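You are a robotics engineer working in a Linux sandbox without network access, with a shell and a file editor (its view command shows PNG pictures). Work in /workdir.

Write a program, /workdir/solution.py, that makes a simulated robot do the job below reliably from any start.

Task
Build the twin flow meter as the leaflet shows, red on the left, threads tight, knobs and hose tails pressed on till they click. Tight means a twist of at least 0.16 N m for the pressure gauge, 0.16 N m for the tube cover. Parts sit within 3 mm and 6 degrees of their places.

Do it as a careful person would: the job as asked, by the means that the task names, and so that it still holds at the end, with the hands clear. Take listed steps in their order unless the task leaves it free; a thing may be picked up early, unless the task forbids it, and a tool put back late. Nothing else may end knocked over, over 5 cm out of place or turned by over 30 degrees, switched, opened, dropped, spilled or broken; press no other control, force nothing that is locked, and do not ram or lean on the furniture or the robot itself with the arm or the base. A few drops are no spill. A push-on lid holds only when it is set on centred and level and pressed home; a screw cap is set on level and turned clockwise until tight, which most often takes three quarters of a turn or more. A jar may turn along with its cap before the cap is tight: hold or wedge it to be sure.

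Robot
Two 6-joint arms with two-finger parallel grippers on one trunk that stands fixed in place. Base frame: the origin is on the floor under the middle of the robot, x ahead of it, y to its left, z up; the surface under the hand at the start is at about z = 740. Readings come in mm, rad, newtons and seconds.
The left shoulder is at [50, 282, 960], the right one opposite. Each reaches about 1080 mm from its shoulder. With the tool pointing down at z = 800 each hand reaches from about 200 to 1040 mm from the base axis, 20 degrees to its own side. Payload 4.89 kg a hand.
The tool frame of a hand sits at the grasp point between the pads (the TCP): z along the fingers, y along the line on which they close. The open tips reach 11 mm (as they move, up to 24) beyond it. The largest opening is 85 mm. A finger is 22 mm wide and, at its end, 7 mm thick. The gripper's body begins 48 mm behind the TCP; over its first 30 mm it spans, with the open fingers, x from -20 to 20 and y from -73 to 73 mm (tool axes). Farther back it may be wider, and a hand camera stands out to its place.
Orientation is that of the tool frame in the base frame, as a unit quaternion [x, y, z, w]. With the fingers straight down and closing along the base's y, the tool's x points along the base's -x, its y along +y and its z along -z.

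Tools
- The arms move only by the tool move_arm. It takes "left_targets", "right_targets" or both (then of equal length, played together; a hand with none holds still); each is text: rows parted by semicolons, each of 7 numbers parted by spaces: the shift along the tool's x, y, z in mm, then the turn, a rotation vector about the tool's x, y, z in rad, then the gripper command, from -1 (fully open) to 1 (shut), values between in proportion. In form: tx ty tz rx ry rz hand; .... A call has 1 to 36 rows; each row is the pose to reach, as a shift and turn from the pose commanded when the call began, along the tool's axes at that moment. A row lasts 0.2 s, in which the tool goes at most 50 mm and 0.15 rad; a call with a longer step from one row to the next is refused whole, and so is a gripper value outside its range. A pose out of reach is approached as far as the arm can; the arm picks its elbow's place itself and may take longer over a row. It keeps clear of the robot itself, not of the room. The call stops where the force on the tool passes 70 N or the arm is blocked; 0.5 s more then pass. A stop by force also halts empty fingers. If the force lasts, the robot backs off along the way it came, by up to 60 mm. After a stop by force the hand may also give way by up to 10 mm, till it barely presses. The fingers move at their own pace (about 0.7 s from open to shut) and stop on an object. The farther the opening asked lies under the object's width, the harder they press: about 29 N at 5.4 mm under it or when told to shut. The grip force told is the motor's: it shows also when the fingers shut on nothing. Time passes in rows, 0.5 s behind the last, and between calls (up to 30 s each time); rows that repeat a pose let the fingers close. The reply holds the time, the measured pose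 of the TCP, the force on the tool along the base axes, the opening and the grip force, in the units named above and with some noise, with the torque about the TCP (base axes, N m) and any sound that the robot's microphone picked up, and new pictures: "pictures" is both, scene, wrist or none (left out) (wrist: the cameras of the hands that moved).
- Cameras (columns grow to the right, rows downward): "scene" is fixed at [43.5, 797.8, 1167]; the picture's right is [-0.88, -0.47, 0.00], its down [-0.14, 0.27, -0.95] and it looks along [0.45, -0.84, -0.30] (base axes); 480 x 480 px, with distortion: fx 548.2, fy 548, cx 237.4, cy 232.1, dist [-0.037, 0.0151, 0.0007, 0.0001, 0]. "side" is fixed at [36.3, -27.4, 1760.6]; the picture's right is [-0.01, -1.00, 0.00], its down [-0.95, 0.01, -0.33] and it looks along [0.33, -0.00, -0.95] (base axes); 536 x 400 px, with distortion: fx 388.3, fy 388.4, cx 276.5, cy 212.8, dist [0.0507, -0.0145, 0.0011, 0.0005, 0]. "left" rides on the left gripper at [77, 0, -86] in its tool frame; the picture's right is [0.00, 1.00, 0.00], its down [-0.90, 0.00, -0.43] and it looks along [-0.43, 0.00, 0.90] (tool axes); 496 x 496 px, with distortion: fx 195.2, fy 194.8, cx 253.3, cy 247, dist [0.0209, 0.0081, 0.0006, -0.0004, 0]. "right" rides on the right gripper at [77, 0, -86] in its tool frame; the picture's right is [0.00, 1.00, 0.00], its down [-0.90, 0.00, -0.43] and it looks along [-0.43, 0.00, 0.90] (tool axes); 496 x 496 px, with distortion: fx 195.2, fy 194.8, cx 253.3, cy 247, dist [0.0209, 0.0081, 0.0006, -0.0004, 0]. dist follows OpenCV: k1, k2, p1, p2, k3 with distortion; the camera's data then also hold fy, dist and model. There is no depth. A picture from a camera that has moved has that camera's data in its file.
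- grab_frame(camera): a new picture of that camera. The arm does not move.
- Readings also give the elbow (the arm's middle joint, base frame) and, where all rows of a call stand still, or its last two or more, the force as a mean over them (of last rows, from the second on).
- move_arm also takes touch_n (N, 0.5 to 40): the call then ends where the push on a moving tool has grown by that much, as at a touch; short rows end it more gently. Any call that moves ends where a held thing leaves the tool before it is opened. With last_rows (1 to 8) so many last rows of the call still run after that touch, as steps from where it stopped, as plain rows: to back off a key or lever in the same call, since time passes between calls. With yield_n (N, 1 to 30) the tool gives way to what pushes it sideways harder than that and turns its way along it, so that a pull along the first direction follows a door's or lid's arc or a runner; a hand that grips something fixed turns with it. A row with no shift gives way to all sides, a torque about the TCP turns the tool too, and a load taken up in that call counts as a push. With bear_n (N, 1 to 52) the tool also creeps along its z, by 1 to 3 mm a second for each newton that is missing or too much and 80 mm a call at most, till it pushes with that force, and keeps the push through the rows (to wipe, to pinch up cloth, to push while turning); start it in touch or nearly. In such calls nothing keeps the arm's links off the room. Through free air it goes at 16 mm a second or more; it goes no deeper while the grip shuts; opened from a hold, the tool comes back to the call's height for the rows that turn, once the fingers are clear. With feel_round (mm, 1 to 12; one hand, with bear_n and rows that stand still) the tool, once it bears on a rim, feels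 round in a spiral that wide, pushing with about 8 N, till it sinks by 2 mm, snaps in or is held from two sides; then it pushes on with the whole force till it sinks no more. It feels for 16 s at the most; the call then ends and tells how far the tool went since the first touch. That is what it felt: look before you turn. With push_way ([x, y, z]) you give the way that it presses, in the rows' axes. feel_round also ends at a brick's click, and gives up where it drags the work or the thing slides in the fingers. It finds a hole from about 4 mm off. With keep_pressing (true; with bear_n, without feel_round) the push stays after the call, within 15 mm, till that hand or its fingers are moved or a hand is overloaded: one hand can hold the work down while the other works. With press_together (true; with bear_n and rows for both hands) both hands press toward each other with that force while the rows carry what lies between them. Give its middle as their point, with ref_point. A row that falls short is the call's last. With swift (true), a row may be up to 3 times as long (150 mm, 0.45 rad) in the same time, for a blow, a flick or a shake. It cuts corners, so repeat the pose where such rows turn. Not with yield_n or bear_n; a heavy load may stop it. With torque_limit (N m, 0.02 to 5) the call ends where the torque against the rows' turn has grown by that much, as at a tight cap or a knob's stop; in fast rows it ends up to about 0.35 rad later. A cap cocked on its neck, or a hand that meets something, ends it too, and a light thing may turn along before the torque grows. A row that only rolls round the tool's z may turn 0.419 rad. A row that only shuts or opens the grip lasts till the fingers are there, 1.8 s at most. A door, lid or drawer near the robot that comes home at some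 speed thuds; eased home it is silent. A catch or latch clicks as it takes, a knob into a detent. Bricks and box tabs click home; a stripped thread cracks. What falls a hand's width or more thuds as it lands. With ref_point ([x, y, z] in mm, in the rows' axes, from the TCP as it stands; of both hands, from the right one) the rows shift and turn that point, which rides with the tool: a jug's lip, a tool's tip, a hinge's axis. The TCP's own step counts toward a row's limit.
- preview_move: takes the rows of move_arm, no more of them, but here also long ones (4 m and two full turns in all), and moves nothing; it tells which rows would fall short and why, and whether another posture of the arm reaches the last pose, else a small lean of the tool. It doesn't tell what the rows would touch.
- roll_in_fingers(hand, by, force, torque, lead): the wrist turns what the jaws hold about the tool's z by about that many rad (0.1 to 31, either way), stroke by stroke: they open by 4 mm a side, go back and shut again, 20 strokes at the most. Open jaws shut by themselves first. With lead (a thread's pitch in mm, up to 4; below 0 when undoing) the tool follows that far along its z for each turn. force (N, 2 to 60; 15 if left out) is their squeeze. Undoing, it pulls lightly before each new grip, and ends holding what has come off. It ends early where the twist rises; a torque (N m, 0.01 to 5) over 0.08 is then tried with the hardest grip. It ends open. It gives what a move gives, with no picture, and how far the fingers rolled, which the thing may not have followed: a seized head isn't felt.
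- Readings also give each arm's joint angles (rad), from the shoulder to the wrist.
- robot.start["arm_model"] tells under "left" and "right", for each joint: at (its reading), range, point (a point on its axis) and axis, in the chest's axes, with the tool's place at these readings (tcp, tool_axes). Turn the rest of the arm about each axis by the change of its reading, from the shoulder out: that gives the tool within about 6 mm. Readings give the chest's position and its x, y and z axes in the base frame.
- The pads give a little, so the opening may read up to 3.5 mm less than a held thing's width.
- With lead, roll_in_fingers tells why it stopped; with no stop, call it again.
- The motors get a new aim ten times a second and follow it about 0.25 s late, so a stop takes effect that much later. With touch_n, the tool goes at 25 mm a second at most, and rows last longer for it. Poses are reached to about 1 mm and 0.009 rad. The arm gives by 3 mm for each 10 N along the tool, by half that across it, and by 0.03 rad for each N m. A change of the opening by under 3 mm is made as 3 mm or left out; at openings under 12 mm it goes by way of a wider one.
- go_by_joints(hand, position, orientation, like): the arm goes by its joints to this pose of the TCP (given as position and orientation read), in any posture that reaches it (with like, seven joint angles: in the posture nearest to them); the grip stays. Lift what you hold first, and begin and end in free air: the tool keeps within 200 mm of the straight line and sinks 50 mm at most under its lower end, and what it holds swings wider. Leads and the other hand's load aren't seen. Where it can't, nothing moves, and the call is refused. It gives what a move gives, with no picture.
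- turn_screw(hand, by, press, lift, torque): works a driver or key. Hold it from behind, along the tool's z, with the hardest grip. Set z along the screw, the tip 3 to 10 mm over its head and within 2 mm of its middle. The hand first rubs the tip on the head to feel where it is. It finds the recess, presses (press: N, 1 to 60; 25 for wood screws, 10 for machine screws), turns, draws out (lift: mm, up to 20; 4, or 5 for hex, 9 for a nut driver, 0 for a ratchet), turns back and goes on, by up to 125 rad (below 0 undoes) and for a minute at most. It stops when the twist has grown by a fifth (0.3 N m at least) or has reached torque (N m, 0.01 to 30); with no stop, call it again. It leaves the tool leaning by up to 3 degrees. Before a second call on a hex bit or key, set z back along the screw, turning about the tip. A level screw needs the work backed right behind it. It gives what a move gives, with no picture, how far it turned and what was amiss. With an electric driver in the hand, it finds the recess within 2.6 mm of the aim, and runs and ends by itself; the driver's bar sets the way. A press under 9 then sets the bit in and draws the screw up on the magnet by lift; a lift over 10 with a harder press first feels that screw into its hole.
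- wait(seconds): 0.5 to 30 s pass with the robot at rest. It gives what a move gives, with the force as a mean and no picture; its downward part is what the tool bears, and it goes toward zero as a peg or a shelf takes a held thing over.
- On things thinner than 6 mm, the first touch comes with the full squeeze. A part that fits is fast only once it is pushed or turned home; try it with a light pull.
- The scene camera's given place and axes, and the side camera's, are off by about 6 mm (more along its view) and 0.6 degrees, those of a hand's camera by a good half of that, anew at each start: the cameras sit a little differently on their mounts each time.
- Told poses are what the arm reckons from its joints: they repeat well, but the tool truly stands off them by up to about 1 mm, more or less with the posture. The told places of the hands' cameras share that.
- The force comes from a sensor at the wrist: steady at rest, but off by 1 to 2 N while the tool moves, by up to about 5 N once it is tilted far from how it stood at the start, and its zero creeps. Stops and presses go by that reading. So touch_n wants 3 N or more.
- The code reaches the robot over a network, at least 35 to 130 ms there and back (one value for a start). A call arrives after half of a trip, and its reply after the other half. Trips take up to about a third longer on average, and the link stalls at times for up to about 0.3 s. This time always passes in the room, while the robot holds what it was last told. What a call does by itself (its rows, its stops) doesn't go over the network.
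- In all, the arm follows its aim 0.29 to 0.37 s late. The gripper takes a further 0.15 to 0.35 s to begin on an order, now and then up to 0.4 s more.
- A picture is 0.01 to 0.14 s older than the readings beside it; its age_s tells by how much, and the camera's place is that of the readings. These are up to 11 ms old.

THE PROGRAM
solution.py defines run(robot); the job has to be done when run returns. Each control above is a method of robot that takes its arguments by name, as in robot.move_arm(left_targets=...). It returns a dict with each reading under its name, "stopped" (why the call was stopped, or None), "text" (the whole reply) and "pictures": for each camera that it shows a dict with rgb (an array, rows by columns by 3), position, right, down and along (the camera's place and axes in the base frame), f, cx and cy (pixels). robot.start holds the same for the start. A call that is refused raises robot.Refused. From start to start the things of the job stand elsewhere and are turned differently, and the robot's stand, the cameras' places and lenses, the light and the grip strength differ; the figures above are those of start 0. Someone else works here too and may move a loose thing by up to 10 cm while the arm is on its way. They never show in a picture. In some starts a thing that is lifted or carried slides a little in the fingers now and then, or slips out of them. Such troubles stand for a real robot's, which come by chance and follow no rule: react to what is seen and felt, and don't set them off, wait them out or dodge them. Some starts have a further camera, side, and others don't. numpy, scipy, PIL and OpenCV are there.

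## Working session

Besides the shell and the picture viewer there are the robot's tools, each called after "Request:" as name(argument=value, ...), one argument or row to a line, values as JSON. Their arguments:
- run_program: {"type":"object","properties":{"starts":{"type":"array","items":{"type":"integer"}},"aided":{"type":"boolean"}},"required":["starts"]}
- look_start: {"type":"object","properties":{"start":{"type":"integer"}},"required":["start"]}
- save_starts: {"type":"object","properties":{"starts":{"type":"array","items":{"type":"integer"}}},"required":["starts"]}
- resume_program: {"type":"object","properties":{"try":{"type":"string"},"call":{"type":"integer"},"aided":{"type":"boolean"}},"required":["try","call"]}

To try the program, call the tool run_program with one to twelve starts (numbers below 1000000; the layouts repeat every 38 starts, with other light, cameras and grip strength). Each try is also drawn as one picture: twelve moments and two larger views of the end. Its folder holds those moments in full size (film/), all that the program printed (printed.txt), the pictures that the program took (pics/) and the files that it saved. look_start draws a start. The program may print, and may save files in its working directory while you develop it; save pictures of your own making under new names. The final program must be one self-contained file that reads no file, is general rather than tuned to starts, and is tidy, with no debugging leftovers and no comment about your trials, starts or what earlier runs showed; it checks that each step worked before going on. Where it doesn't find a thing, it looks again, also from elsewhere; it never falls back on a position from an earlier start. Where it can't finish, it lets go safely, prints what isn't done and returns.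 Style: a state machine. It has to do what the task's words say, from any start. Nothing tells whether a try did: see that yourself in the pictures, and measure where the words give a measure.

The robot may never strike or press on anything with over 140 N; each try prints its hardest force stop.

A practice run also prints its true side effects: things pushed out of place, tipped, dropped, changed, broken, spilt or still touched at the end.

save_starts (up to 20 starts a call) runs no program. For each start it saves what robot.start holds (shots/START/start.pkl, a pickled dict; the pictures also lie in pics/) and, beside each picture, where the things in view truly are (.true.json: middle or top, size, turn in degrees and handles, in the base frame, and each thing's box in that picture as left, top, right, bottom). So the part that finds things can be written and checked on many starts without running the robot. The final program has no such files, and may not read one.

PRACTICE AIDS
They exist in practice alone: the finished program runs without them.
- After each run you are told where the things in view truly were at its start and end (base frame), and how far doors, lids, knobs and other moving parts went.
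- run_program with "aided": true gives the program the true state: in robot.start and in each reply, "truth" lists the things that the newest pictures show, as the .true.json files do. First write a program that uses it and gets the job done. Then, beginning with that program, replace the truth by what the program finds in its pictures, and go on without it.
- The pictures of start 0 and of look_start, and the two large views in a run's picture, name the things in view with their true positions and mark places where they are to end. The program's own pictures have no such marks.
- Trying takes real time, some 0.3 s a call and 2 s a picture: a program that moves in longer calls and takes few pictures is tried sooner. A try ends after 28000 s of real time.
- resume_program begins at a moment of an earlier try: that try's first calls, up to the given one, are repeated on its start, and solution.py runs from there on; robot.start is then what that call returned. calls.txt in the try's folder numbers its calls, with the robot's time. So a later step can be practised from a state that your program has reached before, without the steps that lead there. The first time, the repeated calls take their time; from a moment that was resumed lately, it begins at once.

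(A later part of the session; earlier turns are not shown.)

```bash
cd /workdir && cat src/a_geometry.py src/b_kit.py src/c_arms.py
```

```text
"""Builds the twin flow meter with two arms and their hand cameras.

The job is a state machine (class Job, at the end of the file). It finds the
block, calibrates both hand cameras on it, surveys the bench, and then takes
the leaflet's steps in order: locate a part, pick it, pass it to the other hand
if it lies on its side, seat it, press or screw it home, and check it.

Lengths are in mm, angles in rad unless a name says degrees, forces in N.
"""
import copy
import heapq
import itertools
import math
from dataclasses import dataclass
from enum import Enum, auto
from functools import cache, partial
from typing import NamedTuple

import cv2
import numpy as np
from scipy import ndimage
from scipy.spatial.transform import Rotation

AHEAD, LEFT, UP = np.eye(3)


class Trouble(Exception):
    """A step did not go as planned; the job recovers and tries again."""


class Lost(Trouble):
    """Something is not where it was thought to be; the job surveys the bench anew."""


# --------------------------------------------------------------------------
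# Geometry
# --------------------------------------------------------------------------

def norm(vectors):
    return np.sqrt(np.sum(np.square(vectors), axis=-1))


def unit(vectors):
    return vectors / np.maximum(norm(vectors), 1e-9)[..., None]


def turn(rotation_vector):
    return Rotation.from_rotvec(rotation_vector).as_matrix()


def frame(z, x):
    """Axes with the given z, and with x as near to the given x as can be."""
    z = unit(z)
    x = unit(x - z * (x @ z))
    return np.column_stack([x, np.cross(z, x), z])


def upright_frame(z):
    """Axes with the given z and a level y."""
    return frame(z, UP if abs(z[2]) < 0.999 else AHEAD)


def heading(degrees):
    return np.array([math.cos(math.radians(degrees)), math.sin(math.radians(degrees)), 0.0])


def circle(count):
    return np.array([heading(360 * index / count) for index in range(count)])


def downward(degrees=180):
    """The tool pointing down, with its camera toward that heading."""
    return frame(-UP, heading(degrees))


def degrees_between(a, b):
    return math.degrees(math.acos(np.clip(a @ b, -1, 1)))


def angle_between(axes, other_axes):
    return math.acos(np.clip((np.sum(axes * other_axes) - 1) / 2, -1, 1))


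def lattice(xs, ys, zs):
    """All points with these coordinates, indexed by x, y and z."""
    return np.stack(np.meshgrid(xs, ys, zs, indexing="ij"), -1).astype(float)


def box_distance(points, low, high):
    outside = np.maximum(np.subtract(low, points), np.subtract(points, high))
    return norm(np.maximum(outside, 0)) + np.minimum(outside.max(-1), 0)


def cylinder_distance(points, foot, axis, length, radius):
    along = (points - foot) @ axis
    radial = norm(points - foot - along[..., None] * axis) - radius
    axial = np.maximum(-along, along - length)
    return np.hypot(np.maximum(radial, 0), np.maximum(axial, 0)) + np.minimum(np.maximum(radial, axial), 0)


class Pose(NamedTuple):
    place: np.ndarray
    axes: np.ndarray

    def to_base(self, points):
        return self.place + np.asarray(points, float) @ self.axes.T

    def to_local(self, points):
        return (points - self.place) @ self.axes

    def shifted(self, offset):
        return Pose(self.place + offset, self.axes)

    def backed(self, distance):
        return self.shifted(-distance * self.axes[:, 2])


# --------------------------------------------------------------------------
# The kit: shapes of the parts and of the block
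# --------------------------------------------------------------------------

class Piece(NamedTuple):
    """A round section of a part, from low to high along its axis, with the roundings of its two rims."""
    low: float
    high: float
    radius: float
    colour: str
    roundings: tuple = (0.5, 0.5)


@dataclass(eq=False)
class Kind:
    """A sort of part. Heights run along its axis from the end that goes down."""
    name: str
    pieces: list
    marker_index: int        # of the piece by whose colour it is spotted
    least_quality: float     # how like the pictures it must be to count as found
    end_grip: float          # height of the finger tips when it is held from its top
    side_grips: tuple        # heights of the pads' middle when it is held from the side to be passed on
    most_lean: float         # degrees by which it may lean and still be taken from its top
    sunk: float = 0          # height up to which its holder hides it
    symmetric: bool = False  # whether either end may go down

    def __post_init__(self):
        self.length = max(piece.high for piece in self.pieces)
        self.widest = max(self.pieces, key=lambda piece: piece.radius)
        self.radius = self.widest.radius
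        self.marker = self.pieces[self.marker_index]
        self.marker_height = (self.marker.low + self.marker.high) / 2
        rows = [row for piece in self.pieces for row in self.outline_rows(piece)]
        self.template = np.array([numbers for numbers, _ in rows], np.float32).T
        colours = np.array([colour for _, colour in rows])
        self.colours = tuple((name, colours == name) for name in np.unique(colours))

    def outline_rows(self, piece):
        """Rows of height, radius, rounding, end, spread and flare; see silhouette()."""
        span = piece.high - piece.low
        heights = np.linspace(piece.low + 3, piece.high - 3, min(round(span / 4), 9))
        rows = [(height, piece.radius, 0, 0, 0, side) for height in heights for side in (-1, 1)]
        for end, height, rounding in zip((-1, 1), piece[:2], piece.roundings):
            if any(other.low < height + end * 0.1 < other.high and other.radius > piece.radius - 1.5
                   and other.colour != "clear" and span > 1 for other in self.pieces):
                continue
            rim = (height - end * rounding, piece.radius, rounding, end)
            rows += [(*rim, math.tan(angle), 0) for angle in np.linspace(-1, 1, 3 + int(piece.radius / 3))]
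            rows += [(*rim, 2 * side, side) for side in (-1, 1)]
        return [(row, piece.colour) for row in rows]

    def radii(self, heights):
        return np.max([np.where((piece.low <= heights) & (heights <= piece.high), piece.radius, 0)
                       for piece in self.pieces], axis=0)


def knob(colour):
    return Kind(colour + " knob", [Piece(0, 18, 13.3, colour, (1.5, 1.5))], 0, 0.45, 5, (-4.5,), 40)


def flow_float(colour):
    return Kind(colour + " float", [Piece(0, 18, 5.1, colour, (2.5, 2.5))], 0, 0.3, 9, (-3.5,), 15, symmetric=True)


RED_KNOB, GREEN_KNOB = knob("red"), knob("green")
RED_FLOAT, GREEN_FLOAT = flow_float("red"), flow_float("green")
FILTER = Kind("filter", [Piece(0, 18, 5.3, "bronze", (2.5, 0.3))], 0, 0.4, 9, (-3.5,), 15)
TAIL = Kind("hose tail", [Piece(0, 14.5, 4.9, "brass", (1.5, 0)), Piece(14.5, 24.5, 8.7, "brass"),
                          Piece(24.5, 46, 3.8, "brass")], 1, 0.4, 28, (14, 10, 18, 21), 20, 14)
GAUGE = Kind("gauge", [Piece(0, 10, 5.7, "brass"), Piece(10, 20, 8.7, "brass"), Piece(20, 41.7, 25, "dark"),
                       Piece(41.7, 42, 23.5, "white", (0, 0))], 3, 0.35, 23, (), 50)
TUBE = Kind("flow tube", [Piece(0, 22, 9, "white"), Piece(22, 85, 9, "clear")], 0, 0.4, 62, (30, 15, 45), 15, 16)
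COVER = Kind("tube cover", [Piece(0, 15, 19.5, "dark", (1, 1)), Piece(15, 103, 18, "clear", (0, 9))],
             0, 0.2, 75, (45, 30, 58), 15)


@dataclass(eq=False)
class Part:
    """A part at its foot and axis: in the base frame, or in the tool frame while it is held."""
    kind: Kind
    foot: np.ndarray
    axis: np.ndarray
    quality: float = 1.0
    seen_in: tuple = ()      # the views that show it where it is

    def at(self, height):
        return self.foot + np.multiply.outer(height, self.axis)

    @property
    def middle(self):
        return self.at(self.kind.length / 2)

    @property
    def lean(self):
        return degrees_between(self.axis, UP)

    def flipped(self):
        return Part(self.kind, self.at(self.kind.length), -self.axis, self.quality)

    def turn_round(self):
        self.foot, self.axis = self.at(self.kind.length), -self.axis

    def held_in(self, pose):
        return Part(self.kind, pose.to_local(self.foot), self.axis @ pose.axes, self.quality)

    def carried_to(self, pose):
        return Part(self.kind, pose.to_base(self.foot), pose.axes @ self.axis, self.quality)

    def distance(self, points):
        return np.min([cylinder_distance(points, self.at(piece.low), self.axis, piece.high - piece.low, piece.radius)
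                       for piece in self.kind.pieces], axis=0)

    def points(self):
        """Points on its surface."""
        heights = np.linspace(0, self.kind.length, 2 + round(self.kind.length / 6))
        ring = circle(8) @ upright_frame(self.axis).T
        return (self.at(heights)[:, None] + self.kind.radii(heights)[:, None, None] * ring).reshape(-1, 3)

    def extent(self):
        """Heights of its lowest and highest point."""
        rims = [self.at(height)[2] + side * piece.radius * norm(self.axis[:2])
                for piece in self.kind.pieces for height in piece[:2] for side in (-1, 1)]
        return min(rims), max(rims)


# The block's frame has its origin in the middle of its top, x toward the inlet and y to the left.
BLOCK_HEIGHT, MAT_HEIGHT = 36.0, 10.0
FLAT_SPOT = (-29.0, 0.0)
BLOCK_BOXES = [((-47.5, -105, -36), (47.5, 105, 0)), ((47.5, -9, -28), (68, 9, -8))]
FITTINGS = [(20, 0, 30, 11)] + [(x, side * y, height, radius) for side in (1, -1) for x, y, height, radius in
                                ((24, 66, 12, 14), (-28, 88, 16.5, 9.5), (-28, 45, 8, 10), (-28, 45, 21, 3.5))]


class Fastening(Enum):
    PRESS = auto()
    SCREW = auto()
    STAND = auto()
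    DROP = auto()


class Step(NamedTuple):
    """Where a part goes on the block. The heights are those of its foot above the block's top."""
    kind: Kind
    x: float
    y: float
    approach: float      # where it is brought to, clear of everything
    rim: float           # where it rests if it misses its way in
    entered: float       # where a light push brings it, or where it is let go to drop in
    home: float
    fastening: Fastening

    def __str__(self):
        return {1: "left ", 0: "", -1: "right "}[np.sign(self.y)] + self.kind.name

    def part(self, height):
        return Part(self.kind, np.array([self.x, self.y, height], float), UP)


STEPS = [
    Step(RED_KNOB, -28, 45, 31, 21, 13, 8, Fastening.PRESS),
    Step(GREEN_KNOB, -28, -45, 31, 21, 13, 8, Fastening.PRESS),
    Step(TAIL, -28, 88, 27, 16.5, 7, 2, Fastening.PRESS),
    Step(TAIL, -28, -88, 27, 16.5, 7, 2, Fastening.PRESS),
    Step(FILTER, 20, 0, 40, 30, 22.5, 0, Fastening.DROP),
    Step(GAUGE, 20, 0, 40, 30, 24, 20, Fastening.SCREW),
    Step(TUBE, 24, 66, 22, 12, 0, 0, Fastening.STAND),
    Step(TUBE, 24, -66, 22, 12, 0, 0, Fastening.STAND),
    Step(RED_FLOAT, 24, 66, 95, 85, 77.5, 22, Fastening.DROP),
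    Step(GREEN_FLOAT, 24, -66, 95, 85, 77.5, 22, Fastening.DROP),
    Step(COVER, 24, 66, 97, 12, 4.5, 0.5, Fastening.SCREW),
    Step(COVER, 24, -66, 97, 12, 4.5, 0.5, Fastening.SCREW),
]


def block_distance(block, points):
    local = block.to_local(points)
    boxes = [box_distance(local, low, high) for low, high in BLOCK_BOXES]
    posts = [cylinder_distance(local, np.array([x, y, 0]), UP, height, radius) for x, y, height, radius in FITTINGS]
    return np.min(boxes + posts, axis=0)


# --------------------------------------------------------------------------
# Arms and grippers
# --------------------------------------------------------------------------

FULLY_OPEN = 85.0
ARM_BASE = np.array([60.0, 420.0, 960.0])
UPPER_ARM, FOREARM, WRIST_OFFSET, WRIST_LINK, TOOL_LENGTH = 425.0, 392.0, 134.0, 100.0, 242.0
ROLL_LIMIT = 2.9
BASE_KEEP_OUT = 290.0
PAD_HALF_WIDTH = 11.0
CAMERA_PLACE = np.array([77.0, 0, -86])
BODY_BOXES = [((-40, 40), (-40, 40), (-200, -90)),     # the gripper's body and the wrist
              ((38, 95), (-17, 17), (-122, -78)),      # the camera on its arm
              ((-56, -20), (-19, 19), (-122, -77))]    # the box opposite to it


def tip_length(gap):
    """How far the finger tips reach beyond the TCP at this opening."""
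    return math.sqrt(57.5 ** 2 - (37 - (85.3 - min(gap, FULLY_OPEN)) / 2) ** 2) - 33


def finger_boxes(gap):
    """Pads and links of both fingers, as x, y and z ranges in the tool frame."""
    half, end = gap / 2, tip_length(gap)
    boxes = [((-PAD_HALF_WIDTH, PAD_HALF_WIDTH), (half, half + 7.5), (end - 37.5, end)),
             ((-8, 8), (half, half + 14), (end - 30, end - 6)),
             ((-13.5, 13.5), (half, half + 16), (end - 45, end - 30)),
             ((-13.5, 13.5), (half, half + 26), (end - 60, end - 42)),
             ((-20, 20), (half, max(half + 31, 64)), (-95, end - 58))]
    return boxes + [(x, (-y[1], -y[0]), z) for x, y, z in boxes]


@cache
def hand_points(gap):
    """Points on those surfaces of gripper and camera that can meet something, in the tool frame."""
    points = []
    for box in finger_boxes(gap) + BODY_BOXES:
        spacing = 6 if box[2][1] > -25 else 14
        grid = lattice(*(np.linspace(a, b, max(2, round((b - a) / spacing) + 1)) for a, b in box))
        points += [grid[:, :, -1].reshape(-1, 3), grid[[0, -1]][:, [0, -1], :-1].reshape(-1, 3)]
    return np.vstack(points)


@cache
def tip_points(gap):
    points = hand_points(gap)
    return points[points[:, 2] == points[:, 2].max()]


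def hand_distance(pose, gap, points):
    local = pose.to_local(points)
    return np.min([box_distance(local, *zip(*box)) for box in finger_boxes(gap) + BODY_BOXES], axis=0)


class Hand:
    """One arm: its newest readings, its camera's calibration and what it holds."""

    def __init__(self, name, side):
        self.name, self.side = name, side
        self.mirror = np.array([1, side, 1])
        self.gap = FULLY_OPEN
        self.mount = np.zeros(6)
        self.casts = []
        self.load = None

    def read(self, reply):
        axes = Rotation.from_quat(reply[self.name + "_orientation"]).as_matrix()
        self.pose = self.commanded = Pose(np.array(reply[self.name + "_position"], float), axes)
        self.width = reply[self.name + "_width"]
        self.force = np.array(reply[self.name + "_contact_force"], float)
        self.torque = np.array(reply[self.name + "_wrist_torque"], float)

    def wrist(self, place, z):
        """Wrist centre from the arm's base, pitch axis and wrist axis, mirrored onto the left arm."""
        centre = (place - TOOL_LENGTH * z) * self.mirror - ARM_BASE
        pan = -math.atan2(centre[1], centre[0]) - math.asin(min(1, WRIST_OFFSET / norm(centre[:2])))
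        pitch_axis = np.array([math.sin(pan), math.cos(pan), 0])
        return centre, pitch_axis, unit(np.cross(z * self.mirror, pitch_axis))

    def roll(self, pose):
        """The last joint's angle at this pose."""
        wrist_axis = self.wrist(pose.place, pose.axes[:, 2])[2]
        x, z = pose.axes[:, 0] * self.mirror, pose.axes[:, 2] * self.mirror
        return math.atan2(x @ np.cross(z, wrist_axis), -x @ wrist_axis)

    def rolled(self, place, z, roll):
        """The pose at this place and direction with the last joint at that angle."""
        wrist_axis = self.wrist(place, z)[2]
        x = math.sin(roll) * np.cross(z * self.mirror, wrist_axis) - math.cos(roll) * wrist_axis
        return Pose(place, frame(z, x * self.mirror))

    def wrist_points(self, pose):
        """Middles of the three wrist housings in the base frame."""
        centre, pitch_axis, wrist_axis = self.wrist(pose.place, pose.axes[:, 2])
        second = centre - WRIST_LINK * wrist_axis
        return (np.array([centre, second, second + WRIST_OFFSET * pitch_axis]) + ARM_BASE) * self.mirror

    def turn_in_store(self):
        """How far the last joint can still turn clockwise."""
        return self.roll(self.pose) * self.side + ROLL_LIMIT

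    def reaches(self, pose):
        centre, pitch_axis, wrist_axis = self.wrist(pose.place, pose.axes[:, 2])
        span = norm(centre - WRIST_LINK * wrist_axis + WRIST_OFFSET * pitch_axis)
        nearest = min(norm(centre[:2]), norm((pose.place * self.mirror - ARM_BASE)[:2]))
        return (nearest > BASE_KEEP_OUT and 170 < span < UPPER_ARM + FOREARM - 25
                and abs(pose.axes[:, 2] * self.mirror @ pitch_axis) < 0.95 and abs(self.roll(pose)) < ROLL_LIMIT)

    def line(self, start, goal, step, twist):
        """Poses from start to goal, at most step and twist apart, with the last joint turning evenly."""
        rolls = self.roll(start), self.roll(goal)
        count = max(1, math.ceil(norm(goal.place - start.place) / step))
        while True:
            poses = [self.rolled(start.place + t * (goal.place - start.place),
                                 unit(start.axes[:, 2] + t * (goal.axes[:, 2] - start.axes[:, 2])),
                                 rolls[0] + t * (rolls[1] - rolls[0])) for t in np.linspace(0, 1, count + 1)]
            turns = Rotation.from_matrix([pose.axes for pose in poses])
            largest = (turns[:-1].inv() * turns[1:]).magnitude().max()
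            if largest <= twist:
                return poses[1:]
            count = max(count + 1, math.ceil(count * largest / twist))

    def rows(self, path):
        """The text for move_arm of a path of poses and openings."""
        rows, last = [], np.zeros(3)
        for pose, gap in path:
            twist = Rotation.from_matrix(self.commanded.axes.T @ pose.axes).as_rotvec()
            last = twist + unit(twist) * math.tau * round((last - twist) @ unit(twist) / math.tau)
            numbers = [*self.commanded.to_local(pose.place), *last, np.clip(1 - 2 * gap / FULLY_OPEN, -1, 1)]
            rows.append(" ".join(f"{number:.4f}" for number in numbers))
        return ";".join(rows)

    def hang(self, axes):
        """How far gripper, camera and load hang under the TCP at this orientation."""
        lowest = (hand_points(round(self.width)) @ axes[2]).min()
        if self.load:
            ends = self.load.foot + np.outer([0, self.load.kind.length], self.load.axis)
            lowest = min(lowest, (ends @ axes[2]).min() - self.load.kind.radius * norm((axes @ self.load.axis)[:2]))
        return -lowest


class Arms:
    """Moves the two hands and takes their pictures."""

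    def __init__(self, robot):
        self.robot = robot
        self.left, self.right = self.hands = Hand("left", 1), Hand("right", -1)
        self.clicks = 0
        self.read(robot.start)

    def read(self, reply):
        self.reply = reply
        self.clicks += sum(line.startswith("heard") and ("snap" in line or "click" in line)
                           for line in reply.get("text", "").splitlines())
        for hand in self.hands:
            hand.read(reply)

    def other(self, hand):
        return self.right if hand is self.left else self.left

    def play(self, paths, **options):
        """Runs paths of poses and openings; tells whether a stop that was asked for ended them."""
        length = max(map(len, paths.values()))
        paths = {hand: path + path[-1:] * (length - len(path)) for hand, path in paths.items()}
        for first in range(0, length, 36):
            pieces = {hand: path[first:first + 36] for hand, path in paths.items()}
            targets = {hand.name + "_targets": hand.rows(piece) for hand, piece in pieces.items()}
            try:
                self.read(self.robot.move_arm(**targets, **options))
            except self.robot.Refused as refusal:
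                raise Trouble(f"a move was refused: {refusal}")
            stopped = self.reply["stopped"]
            for hand, piece in pieces.items():
                goal, hand.gap = piece[-1]
                held_back = norm(hand.force) > 6 and 1.2 < norm(goal.place - hand.pose.place) < 12
                if held_back and not stopped and "bear_n" not in options:
                    hand.commanded = goal
            if "out of reach" in self.reply["text"]:
                raise Trouble("a pose was out of reach")
            if stopped and "left the tool" in stopped:
                raise Lost("the part slipped out of the fingers")
            if stopped and {"touch_n", "torque_limit", "feel_round"} & set(options):
                return True
            if stopped:
                raise Trouble(stopped)
        return False

    def glide(self, hand, goal, gap=None, step=45, twist=0.14, **options):
        """A straight move of one hand at an easy pace."""
        gap = hand.gap if gap is None else gap
        return self.play({hand: [(pose, gap) for pose in hand.line(hand.pose, goal, step, twist)]}, **options)

    def swing(self, hand, goal, gap):
        """A swift straight move of an empty hand, for when it has to turn a long way."""
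        self.play({hand: [(pose, gap) for pose in hand.line(hand.pose, goal, 50, 0.4) + [goal]]}, swift=True)
        if norm(goal.place - hand.pose.place) > 0.8:
            self.glide(hand, goal)

    def grip(self, hand, gap):
        self.play({hand: [(hand.pose, gap)]})

    def twist(self, hand, angle, lead=0, **options):
        """Turns the tool clockwise about its own axis, going forward by the lead for each rad."""
        start, angles = hand.commanded, np.linspace(0, angle, math.ceil(abs(angle) / 0.41) + 1)[1:]
        poses = [Pose(start.backed(-lead * angle).place, start.axes @ turn(UP * angle)) for angle in angles]
        return self.play({hand: [(pose, hand.gap) for pose in poses]}, **options)

    def route(self, hand, goal, floor, gap=None):
        """A path that rises till all of the hand is above the floor, crosses over, and comes down on the goal."""
        def lifted(pose):
            return pose.shifted(UP * max(0, floor + hand.hang(pose.axes) - pose.place[2]))

        start, end = lifted(hand.pose), lifted(goal)
        across, upright, twist = (45, 40, 0.25) if hand.load else (95, 60, 0.38)
        poses = [lifted(pose) for pose in hand.line(start, end, across, twist)]
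        if end.place[2] > goal.place[2] + 1:
            poses += [end] + hand.line(end, goal, upright, twist)
        path = [(pose, hand.gap if gap is None else gap) for pose in poses + [goal]]
        if start.place[2] > hand.pose.place[2] + 1:
            path = [(pose, hand.gap) for pose in hand.line(hand.pose, start, upright, twist) + [start]] + path
        return path

    def travel(self, routes):
        """Runs routes swiftly; of two hands, the second waits till the first is out of its way."""
        if len(routes) == 2:
            (_, leading), (follower, path) = routes.items()
            for _ in leading:
                pairs = zip(leading + leading[-1:] * len(path), path + path[-1:] * len(leading))
                if min(norm((a.place - b.place)[:2]) for (a, _), (b, _) in pairs) > 260:
                    break
                path = [(follower.pose, follower.gap)] + path
            routes = {**routes, follower: path}
        self.play(routes, swift=True)

    def falls_short(self, hand, path):
        """Asks the robot whether it could follow a path."""
        every = math.ceil(len(path) / 36)
        try:
            reply = self.robot.preview_move(**{hand.name + "_targets": hand.rows(path[::-every][::-1])})
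        except self.robot.Refused:
            return True
        return "fall short" in reply["text"]

    def wait(self, seconds):
        self.read(self.robot.wait(seconds=seconds))

    def look(self, hand):
        return View(hand, self.robot.grab_frame(camera=hand.name)["pictures"][hand.name])
```

```bash
cd /workdir && cat src/d_views.py src/e_parts.py
```

```text
# --------------------------------------------------------------------------
# Pictures
# --------------------------------------------------------------------------

# Ranges of hue (degrees), saturation and value, after white balance.
COLOURS = {
    "red": ((-14, 12), (0.45, 2), (0.08, 2)),
    "green": ((118, 158), (0.39, 2), (0.10, 2)),
    "brass": ((35, 58), (0.42, 2), (0.10, 2)),
    "bronze": ((27, 36), (0.33, 0.60), (0.15, 2)),
    "dark": ((-99, 399), (-1, 0.26), (-1, 0.33)),
    "white": ((-99, 399), (-1, 0.14), (0.50, 2)),
    "clear": ((-99, 399), (-1, 2), (-1, 2)),
    "blue mat": ((208, 234), (0.24, 0.55), (0.15, 2)),
    "green mat": ((128, 165), (0.14, 0.33), (0.18, 2)),
    "yellow mat": ((40, 49), (0.42, 0.63), (0.40, 2)),
    "table": ((-99, 399), (-1, 0.11), (0.33, 2)),
}
COLOUR_SOFTNESS = (4, 0.08, 0.06)
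MATS = ("blue mat", "green mat", "yellow mat")
MAT_BRIGHTNESS = 140     # pictures that show the blue mat darker than this are brightened
USEFUL_ROWS = 376        # below these, a hand camera sees only its gripper


def sample(image, pixels, interpolation=cv2.INTER_LINEAR):
    """The image's values at any array of pixel positions; zero outside of it."""
    flat = pixels.reshape(-1, 2).astype(np.float32)
    values = cv2.remap(image, np.resize(flat, (len(flat) // 512 + 1, 512, 2)), None, interpolation)
    return np.float32(values.reshape(-1, *image.shape[2:])[:len(flat)]).reshape(pixels.shape[:-1] + image.shape[2:])


def colour_cast(pixels):
    """A camera's tint, as the grey things among these pixels suggest it."""
    pale = pixels[(pixels.max(1) < 250) & (pixels.min(1) > 70)]
    tints, cast = pale / pale.mean(1, keepdims=True), np.ones(3, np.float32)
    for tolerance in (0.32, 0.2, 0.12):
        grey = tints[np.ptp(tints / cast, axis=1) < tolerance]
        if len(grey) > 200:
            cast = np.median(grey, axis=0)
    return cast


def colour_map(image, name):
    """How well each pixel has the named colour, from 0 to 255."""
    hsv = cv2.cvtColor(cv2.GaussianBlur(np.float32(image), (0, 0), 0.6) / 255, cv2.COLOR_RGB2HSV)
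    hsv[..., 0] = (hsv[..., 0] + 60) % 360 - 60
    fit = 255
    for channel, (low, high), softness in zip(cv2.split(hsv), COLOURS[name], COLOUR_SOFTNESS):
        fit = fit * np.clip(np.minimum(channel - low, high - channel) / softness + 1, 0, 1)
    return cv2.convertScaleAbs(fit)


def brightened(rgb):
    """Makes up for the short exposure of a picture with much white in it."""
    mat = rgb[::3, ::3].max(2)[colour_map(rgb[::3, ::3], "blue mat") > 200]
    return cv2.convertScaleAbs(rgb, alpha=np.clip(MAT_BRIGHTNESS / np.median(mat), 1, 1.4) if len(mat) > 500 else 1)


class View:
    """A white-balanced picture of a hand camera, with the calibrated pose of that camera."""

    def __init__(self, hand, picture):
        self.hand = hand
        self.focal = np.array([picture["f"], picture["fy"]], np.float32)
        self.middle = np.array([picture["cx"], picture["cy"]], np.float32)
        self.distortion = [float(k) for k in picture["dist"][:4]]
        axes = np.column_stack([picture[name] for name in ("right", "down", "along")])
        self.told = Pose(np.array(picture["position"], float), Rotation.from_matrix(axes).as_matrix())
        self.correct(hand.mount)
        rgb = np.float32(picture["rgb"][:USEFUL_ROWS])
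        self.unhidden = np.zeros(rgb.shape[:2], np.uint8)
        self.unhidden[4:-6, 4:-4] = 1
        for box in finger_boxes(hand.width):
            outline = self.project(hand.pose.to_base(lattice(*box).reshape(-1, 3)))
            cv2.fillConvexPoly(self.unhidden, cv2.convexHull(outline.round().astype(np.int32)), 0)
        hand.casts.append(colour_cast(rgb[self.unhidden > 0][::7]))
        self.image = brightened(rgb / np.median(hand.casts, axis=0))
        self.maps = {}

    def correct(self, mount):
        """Applies the mount's error: a shift in mm and a turn in hundredths of a rad."""
        self.place = self.told.to_base(mount[:3])
        self.axes = self.told.axes @ turn(mount[3:] / 100)

    def project(self, points):
        local = (points - self.place.astype(points.dtype)) @ self.axes.astype(points.dtype)
        depth = np.maximum(local[..., 2], 1)
        x, y = np.clip(local[..., 0] / depth, -2, 2), np.clip(local[..., 1] / depth, -2, 2)
        k1, k2, p1, p2 = self.distortion
        r2 = x * x + y * y
        gain = 1 + r2 * (k1 + k2 * r2) + 2 * (p1 * y + p2 * x)
        return np.stack([x * gain + p2 * r2, y * gain + p1 * r2], -1) * self.focal + self.middle

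    def shows(self, points):
        return sample(self.unhidden, self.project(points), cv2.INTER_NEAREST) > 0

    def colour(self, name, pixels):
        """How well each of these pixels has that colour, from 0 to 1."""
        if name not in self.maps:
            self.maps[name] = colour_map(self.image, name)
        return sample(self.maps[name], pixels) / 255


def colour_shares(views, grid, names, nearness):
    """For each colour and each place of a grid, the share of views that show it there; near views count most."""
    grid = np.float32(grid)
    shares, total = dict.fromkeys(names, 0), 1e-6
    for view in views:
        pixels = view.project(grid)
        weight = sample(view.unhidden, pixels, cv2.INTER_NEAREST) * (200 / norm(grid - np.float32(view.place))) ** nearness
        total += weight
        for name in shares:
            shares[name] += weight * view.colour(name, pixels)
    return {name: share / total for name, share in shares.items()}


class Outline(NamedTuple):
    """Points on edges as one view sees them, their outward normals, and how much each counts."""
    points: np.ndarray
    normals: np.ndarray
    weights: np.ndarray
    colours: tuple = ()


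def find_edges(view, outline, reach):
    """Searches across each outline point; gives the edges' pixels, their normals and weights."""
    pixels = view.project(outline.points)
    along = unit(view.project(outline.points + 0.1 * unit(np.cross(outline.normals, outline.points - view.place))) - pixels)
    across = along[:, ::-1] * [1, -1]
    across *= np.sign(np.sum(across * (view.project(outline.points + outline.normals) - pixels), 1))[:, None]
    steps = np.arange(-reach - 1, reach + 1.01, 0.5)
    line = pixels[:, None] + steps[:, None] * across[:, None]
    colours = sum(sample(view.image, line + k * along[:, None], cv2.INTER_CUBIC) for k in (-0.7, 0, 0.7)) / 3
    slope = norm(colours[:, 2:] - colours[:, :-2])
    before, here, after = slope[:, :-2], slope[:, 1:-1], slope[:, 2:]
    peaks = np.where((here >= before) & (here >= after), here * np.exp(-0.7 * (steps[2:-2] / reach) ** 2), 0)
    for name, which in outline.colours:
        inside, outside = (view.colour(name, line[which, 2:-2] + k * across[which, None]) for k in (-1.5, 1.5))
        peaks[which] *= 0.15 + 0.85 * inside * (1 - 0.8 * outside * (name != "clear"))
    best = np.arange(len(pixels)), peaks.argmax(1)
    bend = np.minimum(before[best] - 2 * here[best] + after[best], -1e-6)
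    shift = steps[2:-2][best[1]] + np.clip(0.25 * (before[best] - after[best]) / bend, -0.5, 0.5)
    return pixels + shift[:, None] * across, across, outline.weights * np.clip(peaks[best] / 10 - 0.25, 0, 1)


class Fit(NamedTuple):
    state: np.ndarray
    quality: float


def fit_edges(views, outline_of, start, spread, reaches):
    """Adjusts a state till its outlines lie on edges; gives it and the share of points that do.

    The spread tells how far each number of the state may be expected to lie from its start.
    """
    start, spread = np.array(start, float), np.array(spread, float)
    state = start

    def misses(trial):
        return np.concatenate([np.sum((view.project(outline_of(trial, view).points) - pixels) * across, 1)
                               for view, (pixels, across, _) in zip(views, edges)])

    for reach in reaches:
        edges = [find_edges(view, outline_of(state, view), reach) for view in views]
        weights = np.concatenate([weight for _, _, weight in edges])
        miss = misses(state)
        slopes = np.column_stack([(misses(state + 0.01 * way) - miss) / 0.01 for way in np.eye(len(state))])
        step = np.zeros(len(state))
        for _ in range(5):
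            robust = weights / (1 + ((miss + slopes @ step) / (0.25 * reach)) ** 2)
            normal = slopes.T @ (slopes * robust[:, None]) + np.diag(spread ** -2)
            step = -np.linalg.solve(normal, slopes.T @ (robust * miss) + (state - start) / spread ** 2)
        state = state + step
    expected = sum(outline_of(state, view).weights.sum() for view in views)
    return Fit(state, weights @ np.exp(-misses(state) ** 2) / max(expected, 8))


# --------------------------------------------------------------------------
# Finding the block
# --------------------------------------------------------------------------

def rectangle_edges(x, y, count):
    shares = np.linspace(0.12, 0.88, count)
    points = [(np.interp(t, (0, 1), x), side, 0) for side in y for t in shares]
    points += [(side, np.interp(t, (0, 1), y), 0) for side in x for t in shares]
    return np.array(points), np.repeat([[0, -1, 0], [0, 1, 0], [-1, 0, 0], [1, 0, 0]], count, 0)


FACE_POINTS, FACE_NORMALS = map(np.vstack, zip(
    rectangle_edges((-46.8, 46.8), (-104.2, 104.2), 12),
    rectangle_edges((-42, -16), (10, 22), 4),
    rectangle_edges((-42, -16), (-22, -10), 4)))


def block_pose(state):
    """The block's state is the middle of its top and its turn in hundredths of a rad."""
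    return Pose(state[:3], turn(UP * state[3] / 100))


def block_state(pose):
    return np.array([*pose.place, 100 * math.atan2(pose.axes[1, 0], pose.axes[0, 0])])


def block_outline(state, view):
    """The edges of the block's top and of the red and green patches on it."""
    if len(state) > 4:
        view.correct(state[4:])
    pose = block_pose(state)
    points = pose.to_base(FACE_POINTS)
    return Outline(points, FACE_NORMALS @ pose.axes.T, view.shows(points) * 1.0)


def search_block(view, height):
    """Looks for a red and a green patch side by side; gives the best block state and its quality."""
    grid = lattice(np.arange(100, 750), np.arange(-500, 500), [height])[:, :, 0]
    pixels = view.project(np.float32(grid))
    patches = []
    for name in ("red", "green"):
        _, _, stats, middles = cv2.connectedComponentsWithStats(np.uint8(view.colour(name, pixels) > 0.5))
        sized = (stats[:, cv2.CC_STAT_AREA] > 100) & (stats[:, cv2.CC_STAT_AREA] < 520)
        patches.append([grid[0, 0] + (row, column, 0) for column, row in middles[sized]])
    fits = [Fit(np.zeros(4), 0)]
    for red, green in itertools.product(*patches):
        if abs(norm(red - green) - 32) < 7:
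            ahead = np.cross(unit(red - green), UP)
            start = [*((red + green) / 2 + 29 * ahead), 100 * math.atan2(ahead[1], ahead[0])]
            fits.append(fit_edges([view], block_outline, start, (8, 8, 8, 10), (8, 6, 4, 3, 2, 1.5)))
    return max(fits, key=lambda fit: fit.quality)


def guess_mount(hand, views, height):
    """From views with the camera on opposite sides of the block, tells the camera's shift from the block's place."""
    seen = np.array([search_block(view, height).state for view in views])
    rows = [np.hstack([np.eye(3), -view.axes]) for view in views] + [np.eye(3, 6, 3) / 5]
    answer = np.linalg.lstsq(np.vstack(rows), [*seen[:, :3].ravel(), 0, 0, 0])[0]
    hand.mount = hand.mount + [*answer[3:], 0, 0, 0]
    return np.array([*answer[:3], seen[:, 3].mean()])


def calibrate(hand, views, block, height_spread):
    """Fits the camera's mount and the block to several views of one hand; gives the block and the quality."""
    spread = (20, 20, height_spread, 10, 4, 4, 7, 0.8, 0.8, 0.8)
    start = np.array([*block, *hand.mount])
    state, quality = fit_edges(views, block_outline, start, spread, (9, 7, 5, 3, 2, 1.5, 1.5))
    hand.mount = state[4:]
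    for view in views:
        view.correct(hand.mount)
    return Fit(state[:4], quality)


# --------------------------------------------------------------------------
# Finding the parts
# --------------------------------------------------------------------------

# Clear plastic draws what is behind it toward a grey; in judging that, brightness counts less than colour.
CLEAR_TINT = np.float32([125, 135, 138])
SUBDUED = np.float32(np.eye(3) - 0.6 / 3)


def silhouette(kind, foot, axis, eye):
    """Outline points of one or many poses of a part, their outward normals, and how much of each is seen.

    A point lies on a flank (end 0, flare to either side) or on the rounded rim at the low or high end
    (end -1 or 1), where the spread places it along the rim and a flare turns it into the corner.
    """
    height, radius, rounding, end, spread, flare = kind.template
    along = np.sum((eye - foot) * axis, -1, keepdims=True)
    toward = eye - foot - along * axis
    off_axis = np.maximum(norm(toward), 1)[..., None]
    basis = np.stack([axis, toward / off_axis, np.cross(axis, toward / off_axis)], -2)
    rise = along - height
    reach = np.hypot(rise, off_axis)
    sideways = spread * abs(rise) / reach + flare
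    perspective = (abs(flare) * radius / np.maximum(off_axis, radius))
    normals = unit(np.stack([end * off_axis / reach, perspective - end * rise / reach, sideways], -1))
    points = unit(normals * np.float32([0, 1, 1])) * (radius - rounding)[:, None] + normals * rounding[:, None]
    points[..., 0] += height
    low, high, widest = kind.widest[:3]
    exit_height = height + (np.sqrt(np.maximum(widest ** 2 - points[..., 2] ** 2, 0)) - points[..., 1]) * rise / off_axis
    behind = (radius < widest) & (np.maximum(height, exit_height) > low + 0.5) & (np.minimum(height, exit_height) < high - 0.5)
    behind |= (off_axis < radius) & (end * rise <= 0)
    behind |= (height < kind.sunk) & (axis[..., 2:] > 0.95)
    lengths = np.where(end == 0, off_axis / reach, np.hypot(1, spread * rise / reach) / np.hypot(1, spread))
    return foot[..., None, :] + points @ basis, normals @ basis, ~behind * lengths


def part_outline(part, view):
    points, normals, seen = silhouette(part.kind, part.foot, part.axis, view.place)
    return Outline(points, normals, seen * view.shows(points), part.kind.colours)


def likeness(kind, feet, axes, views, margin):
    """For many poses: the evidence along their outlines, and its mean from 0 to 1.

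    An outline is borne out where the right colour lies just inside of it and another just outside.
    """
    totals, counts = np.zeros((2, len(kind.colours), len(feet)))
    for view in views:
        points, normals, seen = silhouette(kind, np.float32(feet), np.float32(axes), np.float32(view.place))
        step = np.float32(margin * norm(feet[0] - view.place) / view.focal[0])
        inner = view.project(points - normals * np.minimum(step, 0.7 * kind.template[1])[:, None])
        outer = view.project(points + normals * step)
        seen = seen * sample(view.unhidden, outer, cv2.INTER_NEAREST)
        around = sample(view.image, outer)
        change = sample(view.image, inner) - around
        for index, (name, which) in enumerate(kind.colours):
            if name == "clear":
                veil, shift = (CLEAR_TINT - around[:, which]) @ SUBDUED, change[:, which] @ SUBDUED
                along = np.sum(shift * unit(veil), -1)
                stray = norm(shift - np.clip(along, 0, 0.7 * norm(veil))[..., None] * unit(veil))
                fit = np.clip(along / (2 + 0.2 * norm(veil)), 0, 1) / (1 + (stray / 15) ** 2)
            else:
                inside, outside = (view.colour(name, pixels[:, which]) for pixels in (inner, outer))
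                fit = inside * np.minimum(norm(change[:, which]) / 45, 1) * (1 - 0.6 * outside)
            totals[index] += np.sum(fit * seen[:, which], 1)
            counts[index] += seen[:, which].sum(1)
    marker = [name for name, _ in kind.colours].index(kind.marker.colour)
    quality = np.sqrt(totals.sum(0) / (counts.sum(0) + 3) * totals[marker] / (counts[marker] + 3))
    return (quality - 0.2) * counts.sum(0) ** 0.3, quality


def nearest_views(views, point, count):
    return sorted((view for view in views if view.shows(point)), key=lambda view: norm(view.place - point))[:count]


RESTING_AXES = np.vstack([[UP] * 4, circle(30), unit(circle(12) + 1.4 * UP)])


def search_pose(kind, spot, views, floor, axes=RESTING_AXES):
    """Finds the pose most like the pictures, with the marker piece near a spot and the lowest point on the floor.

    Each axis starts a line of ever finer guesses, and the worse lines are dropped on the way.
    The floor is a range of heights.
    """
    random = np.random.default_rng(0)
    marker = kind.marker_height
    rims = np.array([(height - marker, piece.radius) for piece in kind.pieces for height in piece[:2]])
    spots = np.resize(spot, axes.shape)
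    for lines, scale in ((24, 1), (14, 0.8), (8, 0.6), (5, 0.45), (4, 0.35), (3, 0.25), (2, 0.17), (1, 0.1)):
        count = len(axes)
        jitter = random.normal(0, 1, (2, count, 1 + 200 // (count + 2), 3))
        jitter[:, :, 0] = 0
        spots = (spots[:, None] + 4 * scale * jitter[0]).reshape(-1, 3)
        axes = unit(axes[:, None] + min(scale, 0.4) * 8 / kind.length * jitter[1]).reshape(-1, 3)
        under = np.min(np.column_stack([axes[:, 2], -norm(axes[:, :2])]) @ rims.T, 1)
        spots[:, 2] = np.clip(spots[:, 2] + under, *floor) - under
        evidence, quality = likeness(kind, spots - marker * axes, axes, views, 1.2 + 1.8 * scale)
        unsteady = np.clip(5 * np.minimum(abs(axes[:, 2]), norm(axes[:, :2])) - 1, 0, 1)
        evidence *= 1 - np.where((axes[:, 2] > 0) & (kind.most_lean > 30), 0.03, 0.25) * unsteady
        best = evidence.reshape(count, -1).argmax(1) + np.arange(count) * jitter.shape[2]
        best = best[np.argsort(-evidence[best])[:lines]]
        spots, axes = spots[best], axes[best]
        if quality.max() < 0.3 - 0.12 * scale:
            break
    return Part(kind, spots[0] - marker * axes[0], axes[0], quality[best[0]])


def fit_part(part, views, shift=(3, 3, 3), tilt=(15, 15), reaches=(3, 2, 1.5, 1.5)):
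    """Fits a part to edges; it may shift by some mm, and tilt upward and sideways by some hundredths of a rad."""
    ways = upright_frame(part.axis)[:, :2]

    def posed(state):
        axis = unit(part.axis + ways @ state[3:] / 100)
        return Part(part.kind, part.middle + state[:3] - axis * part.kind.length / 2, axis)

    state, _ = fit_edges(views, lambda state, view: part_outline(posed(state), view), np.zeros(5), (*shift, *tilt), reaches)
    fitted = posed(state)
    fitted.quality = quality_of(fitted, views)
    return fitted


def quality_of(part, views):
    return likeness(part.kind, part.foot[None], part.axis[None], views, 1.4)[1][0]


def bore_sign(knob, views):
    """Above zero if the knob's foot shows the dark bore, below zero if it shows a plain face."""
    ring = 7.5 * circle(12) @ upright_frame(knob.axis).T
    middle = knob.foot + np.vstack([0.25 * ring, np.zeros(3)])
    total = 0
    for view in views:
        facing = unit(knob.foot - view.place) @ knob.axis
        if facing > 0.25 and view.shows(knob.foot):
            inner, outer = (sample(view.image, view.project(points)).max(1) for points in (middle, knob.foot + ring))
            total += (0.8 - np.mean(inner) / np.median(outer)) * (facing * 200 / norm(knob.foot - view.place)) ** 2
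    return total


def right_way_up(part, views):
    """Tells a knob's foot from its top, which the outline does not."""
    if part.kind in (RED_KNOB, GREEN_KNOB):
        return max((part, part.flipped()), key=lambda sense: bore_sign(sense, views))
    return part


def sharpness(part, view):
    """How far the corners at a part's top stand out, in a close view from the side."""
    points, normals, _, _ = part_outline(part, view)
    _, _, _, end, _, flare = part.kind.template
    lines = points[:, None] + np.linspace(-2.5, 2, 19)[:, None] * normals[:, None]
    tints = unit(sample(view.image, view.project(lines)) + 10)
    from_inside, from_outside = norm(tints - tints[:, :1]), norm(tints - tints[:, -1:])
    filled = np.mean(from_outside / (from_inside + from_outside + 1e-6), axis=1)
    return filled[(end > 0) & (flare != 0)].mean() - 0.7 * filled[(end > 0) & (flare == 0)].mean()


def is_seated(step, block, view):
    """Whether a view shows the step's part in its seat."""
    kind = step.kind
    if step.fastening is Fastening.DROP:
        top = block.to_base((step.x, step.y, step.home + kind.length) + lattice((-2, 0, 2), (-2, 0, 2), [0]))
        return view.colour(kind.widest.colour, view.project(top)).mean() > 0.3
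    feet = block.to_base([(step.x, step.y, height) for height in np.arange(step.home - 3, step.entered + 4, 0.5)])
    return likeness(kind, feet, np.resize(UP, feet.shape), [view], 1.2)[1].max() > 0.8 * kind.least_quality


def blobs(grid, share, radius, allowed):
    """The places of a grid where a colour's share forms a blob of that radius, the clearest first."""
    size = 0.6 * radius / norm(grid[1, 0, 0] - grid[0, 0, 0])
    heat = ndimage.gaussian_filter(share, (size, size, 1))
    heat = (heat - 0.7 * ndimage.gaussian_filter(heat, (2 * size, 2 * size, 0))) * allowed
    flat = heat.max(2)
    while flat.max() > 0.02:
        row, column = map(int, np.unravel_index(flat.argmax(), flat.shape))
        yield grid[row, column, heat[row, column].argmax()]
        cv2.circle(flat, (column, row), round(3 + size), 0, -1)
```

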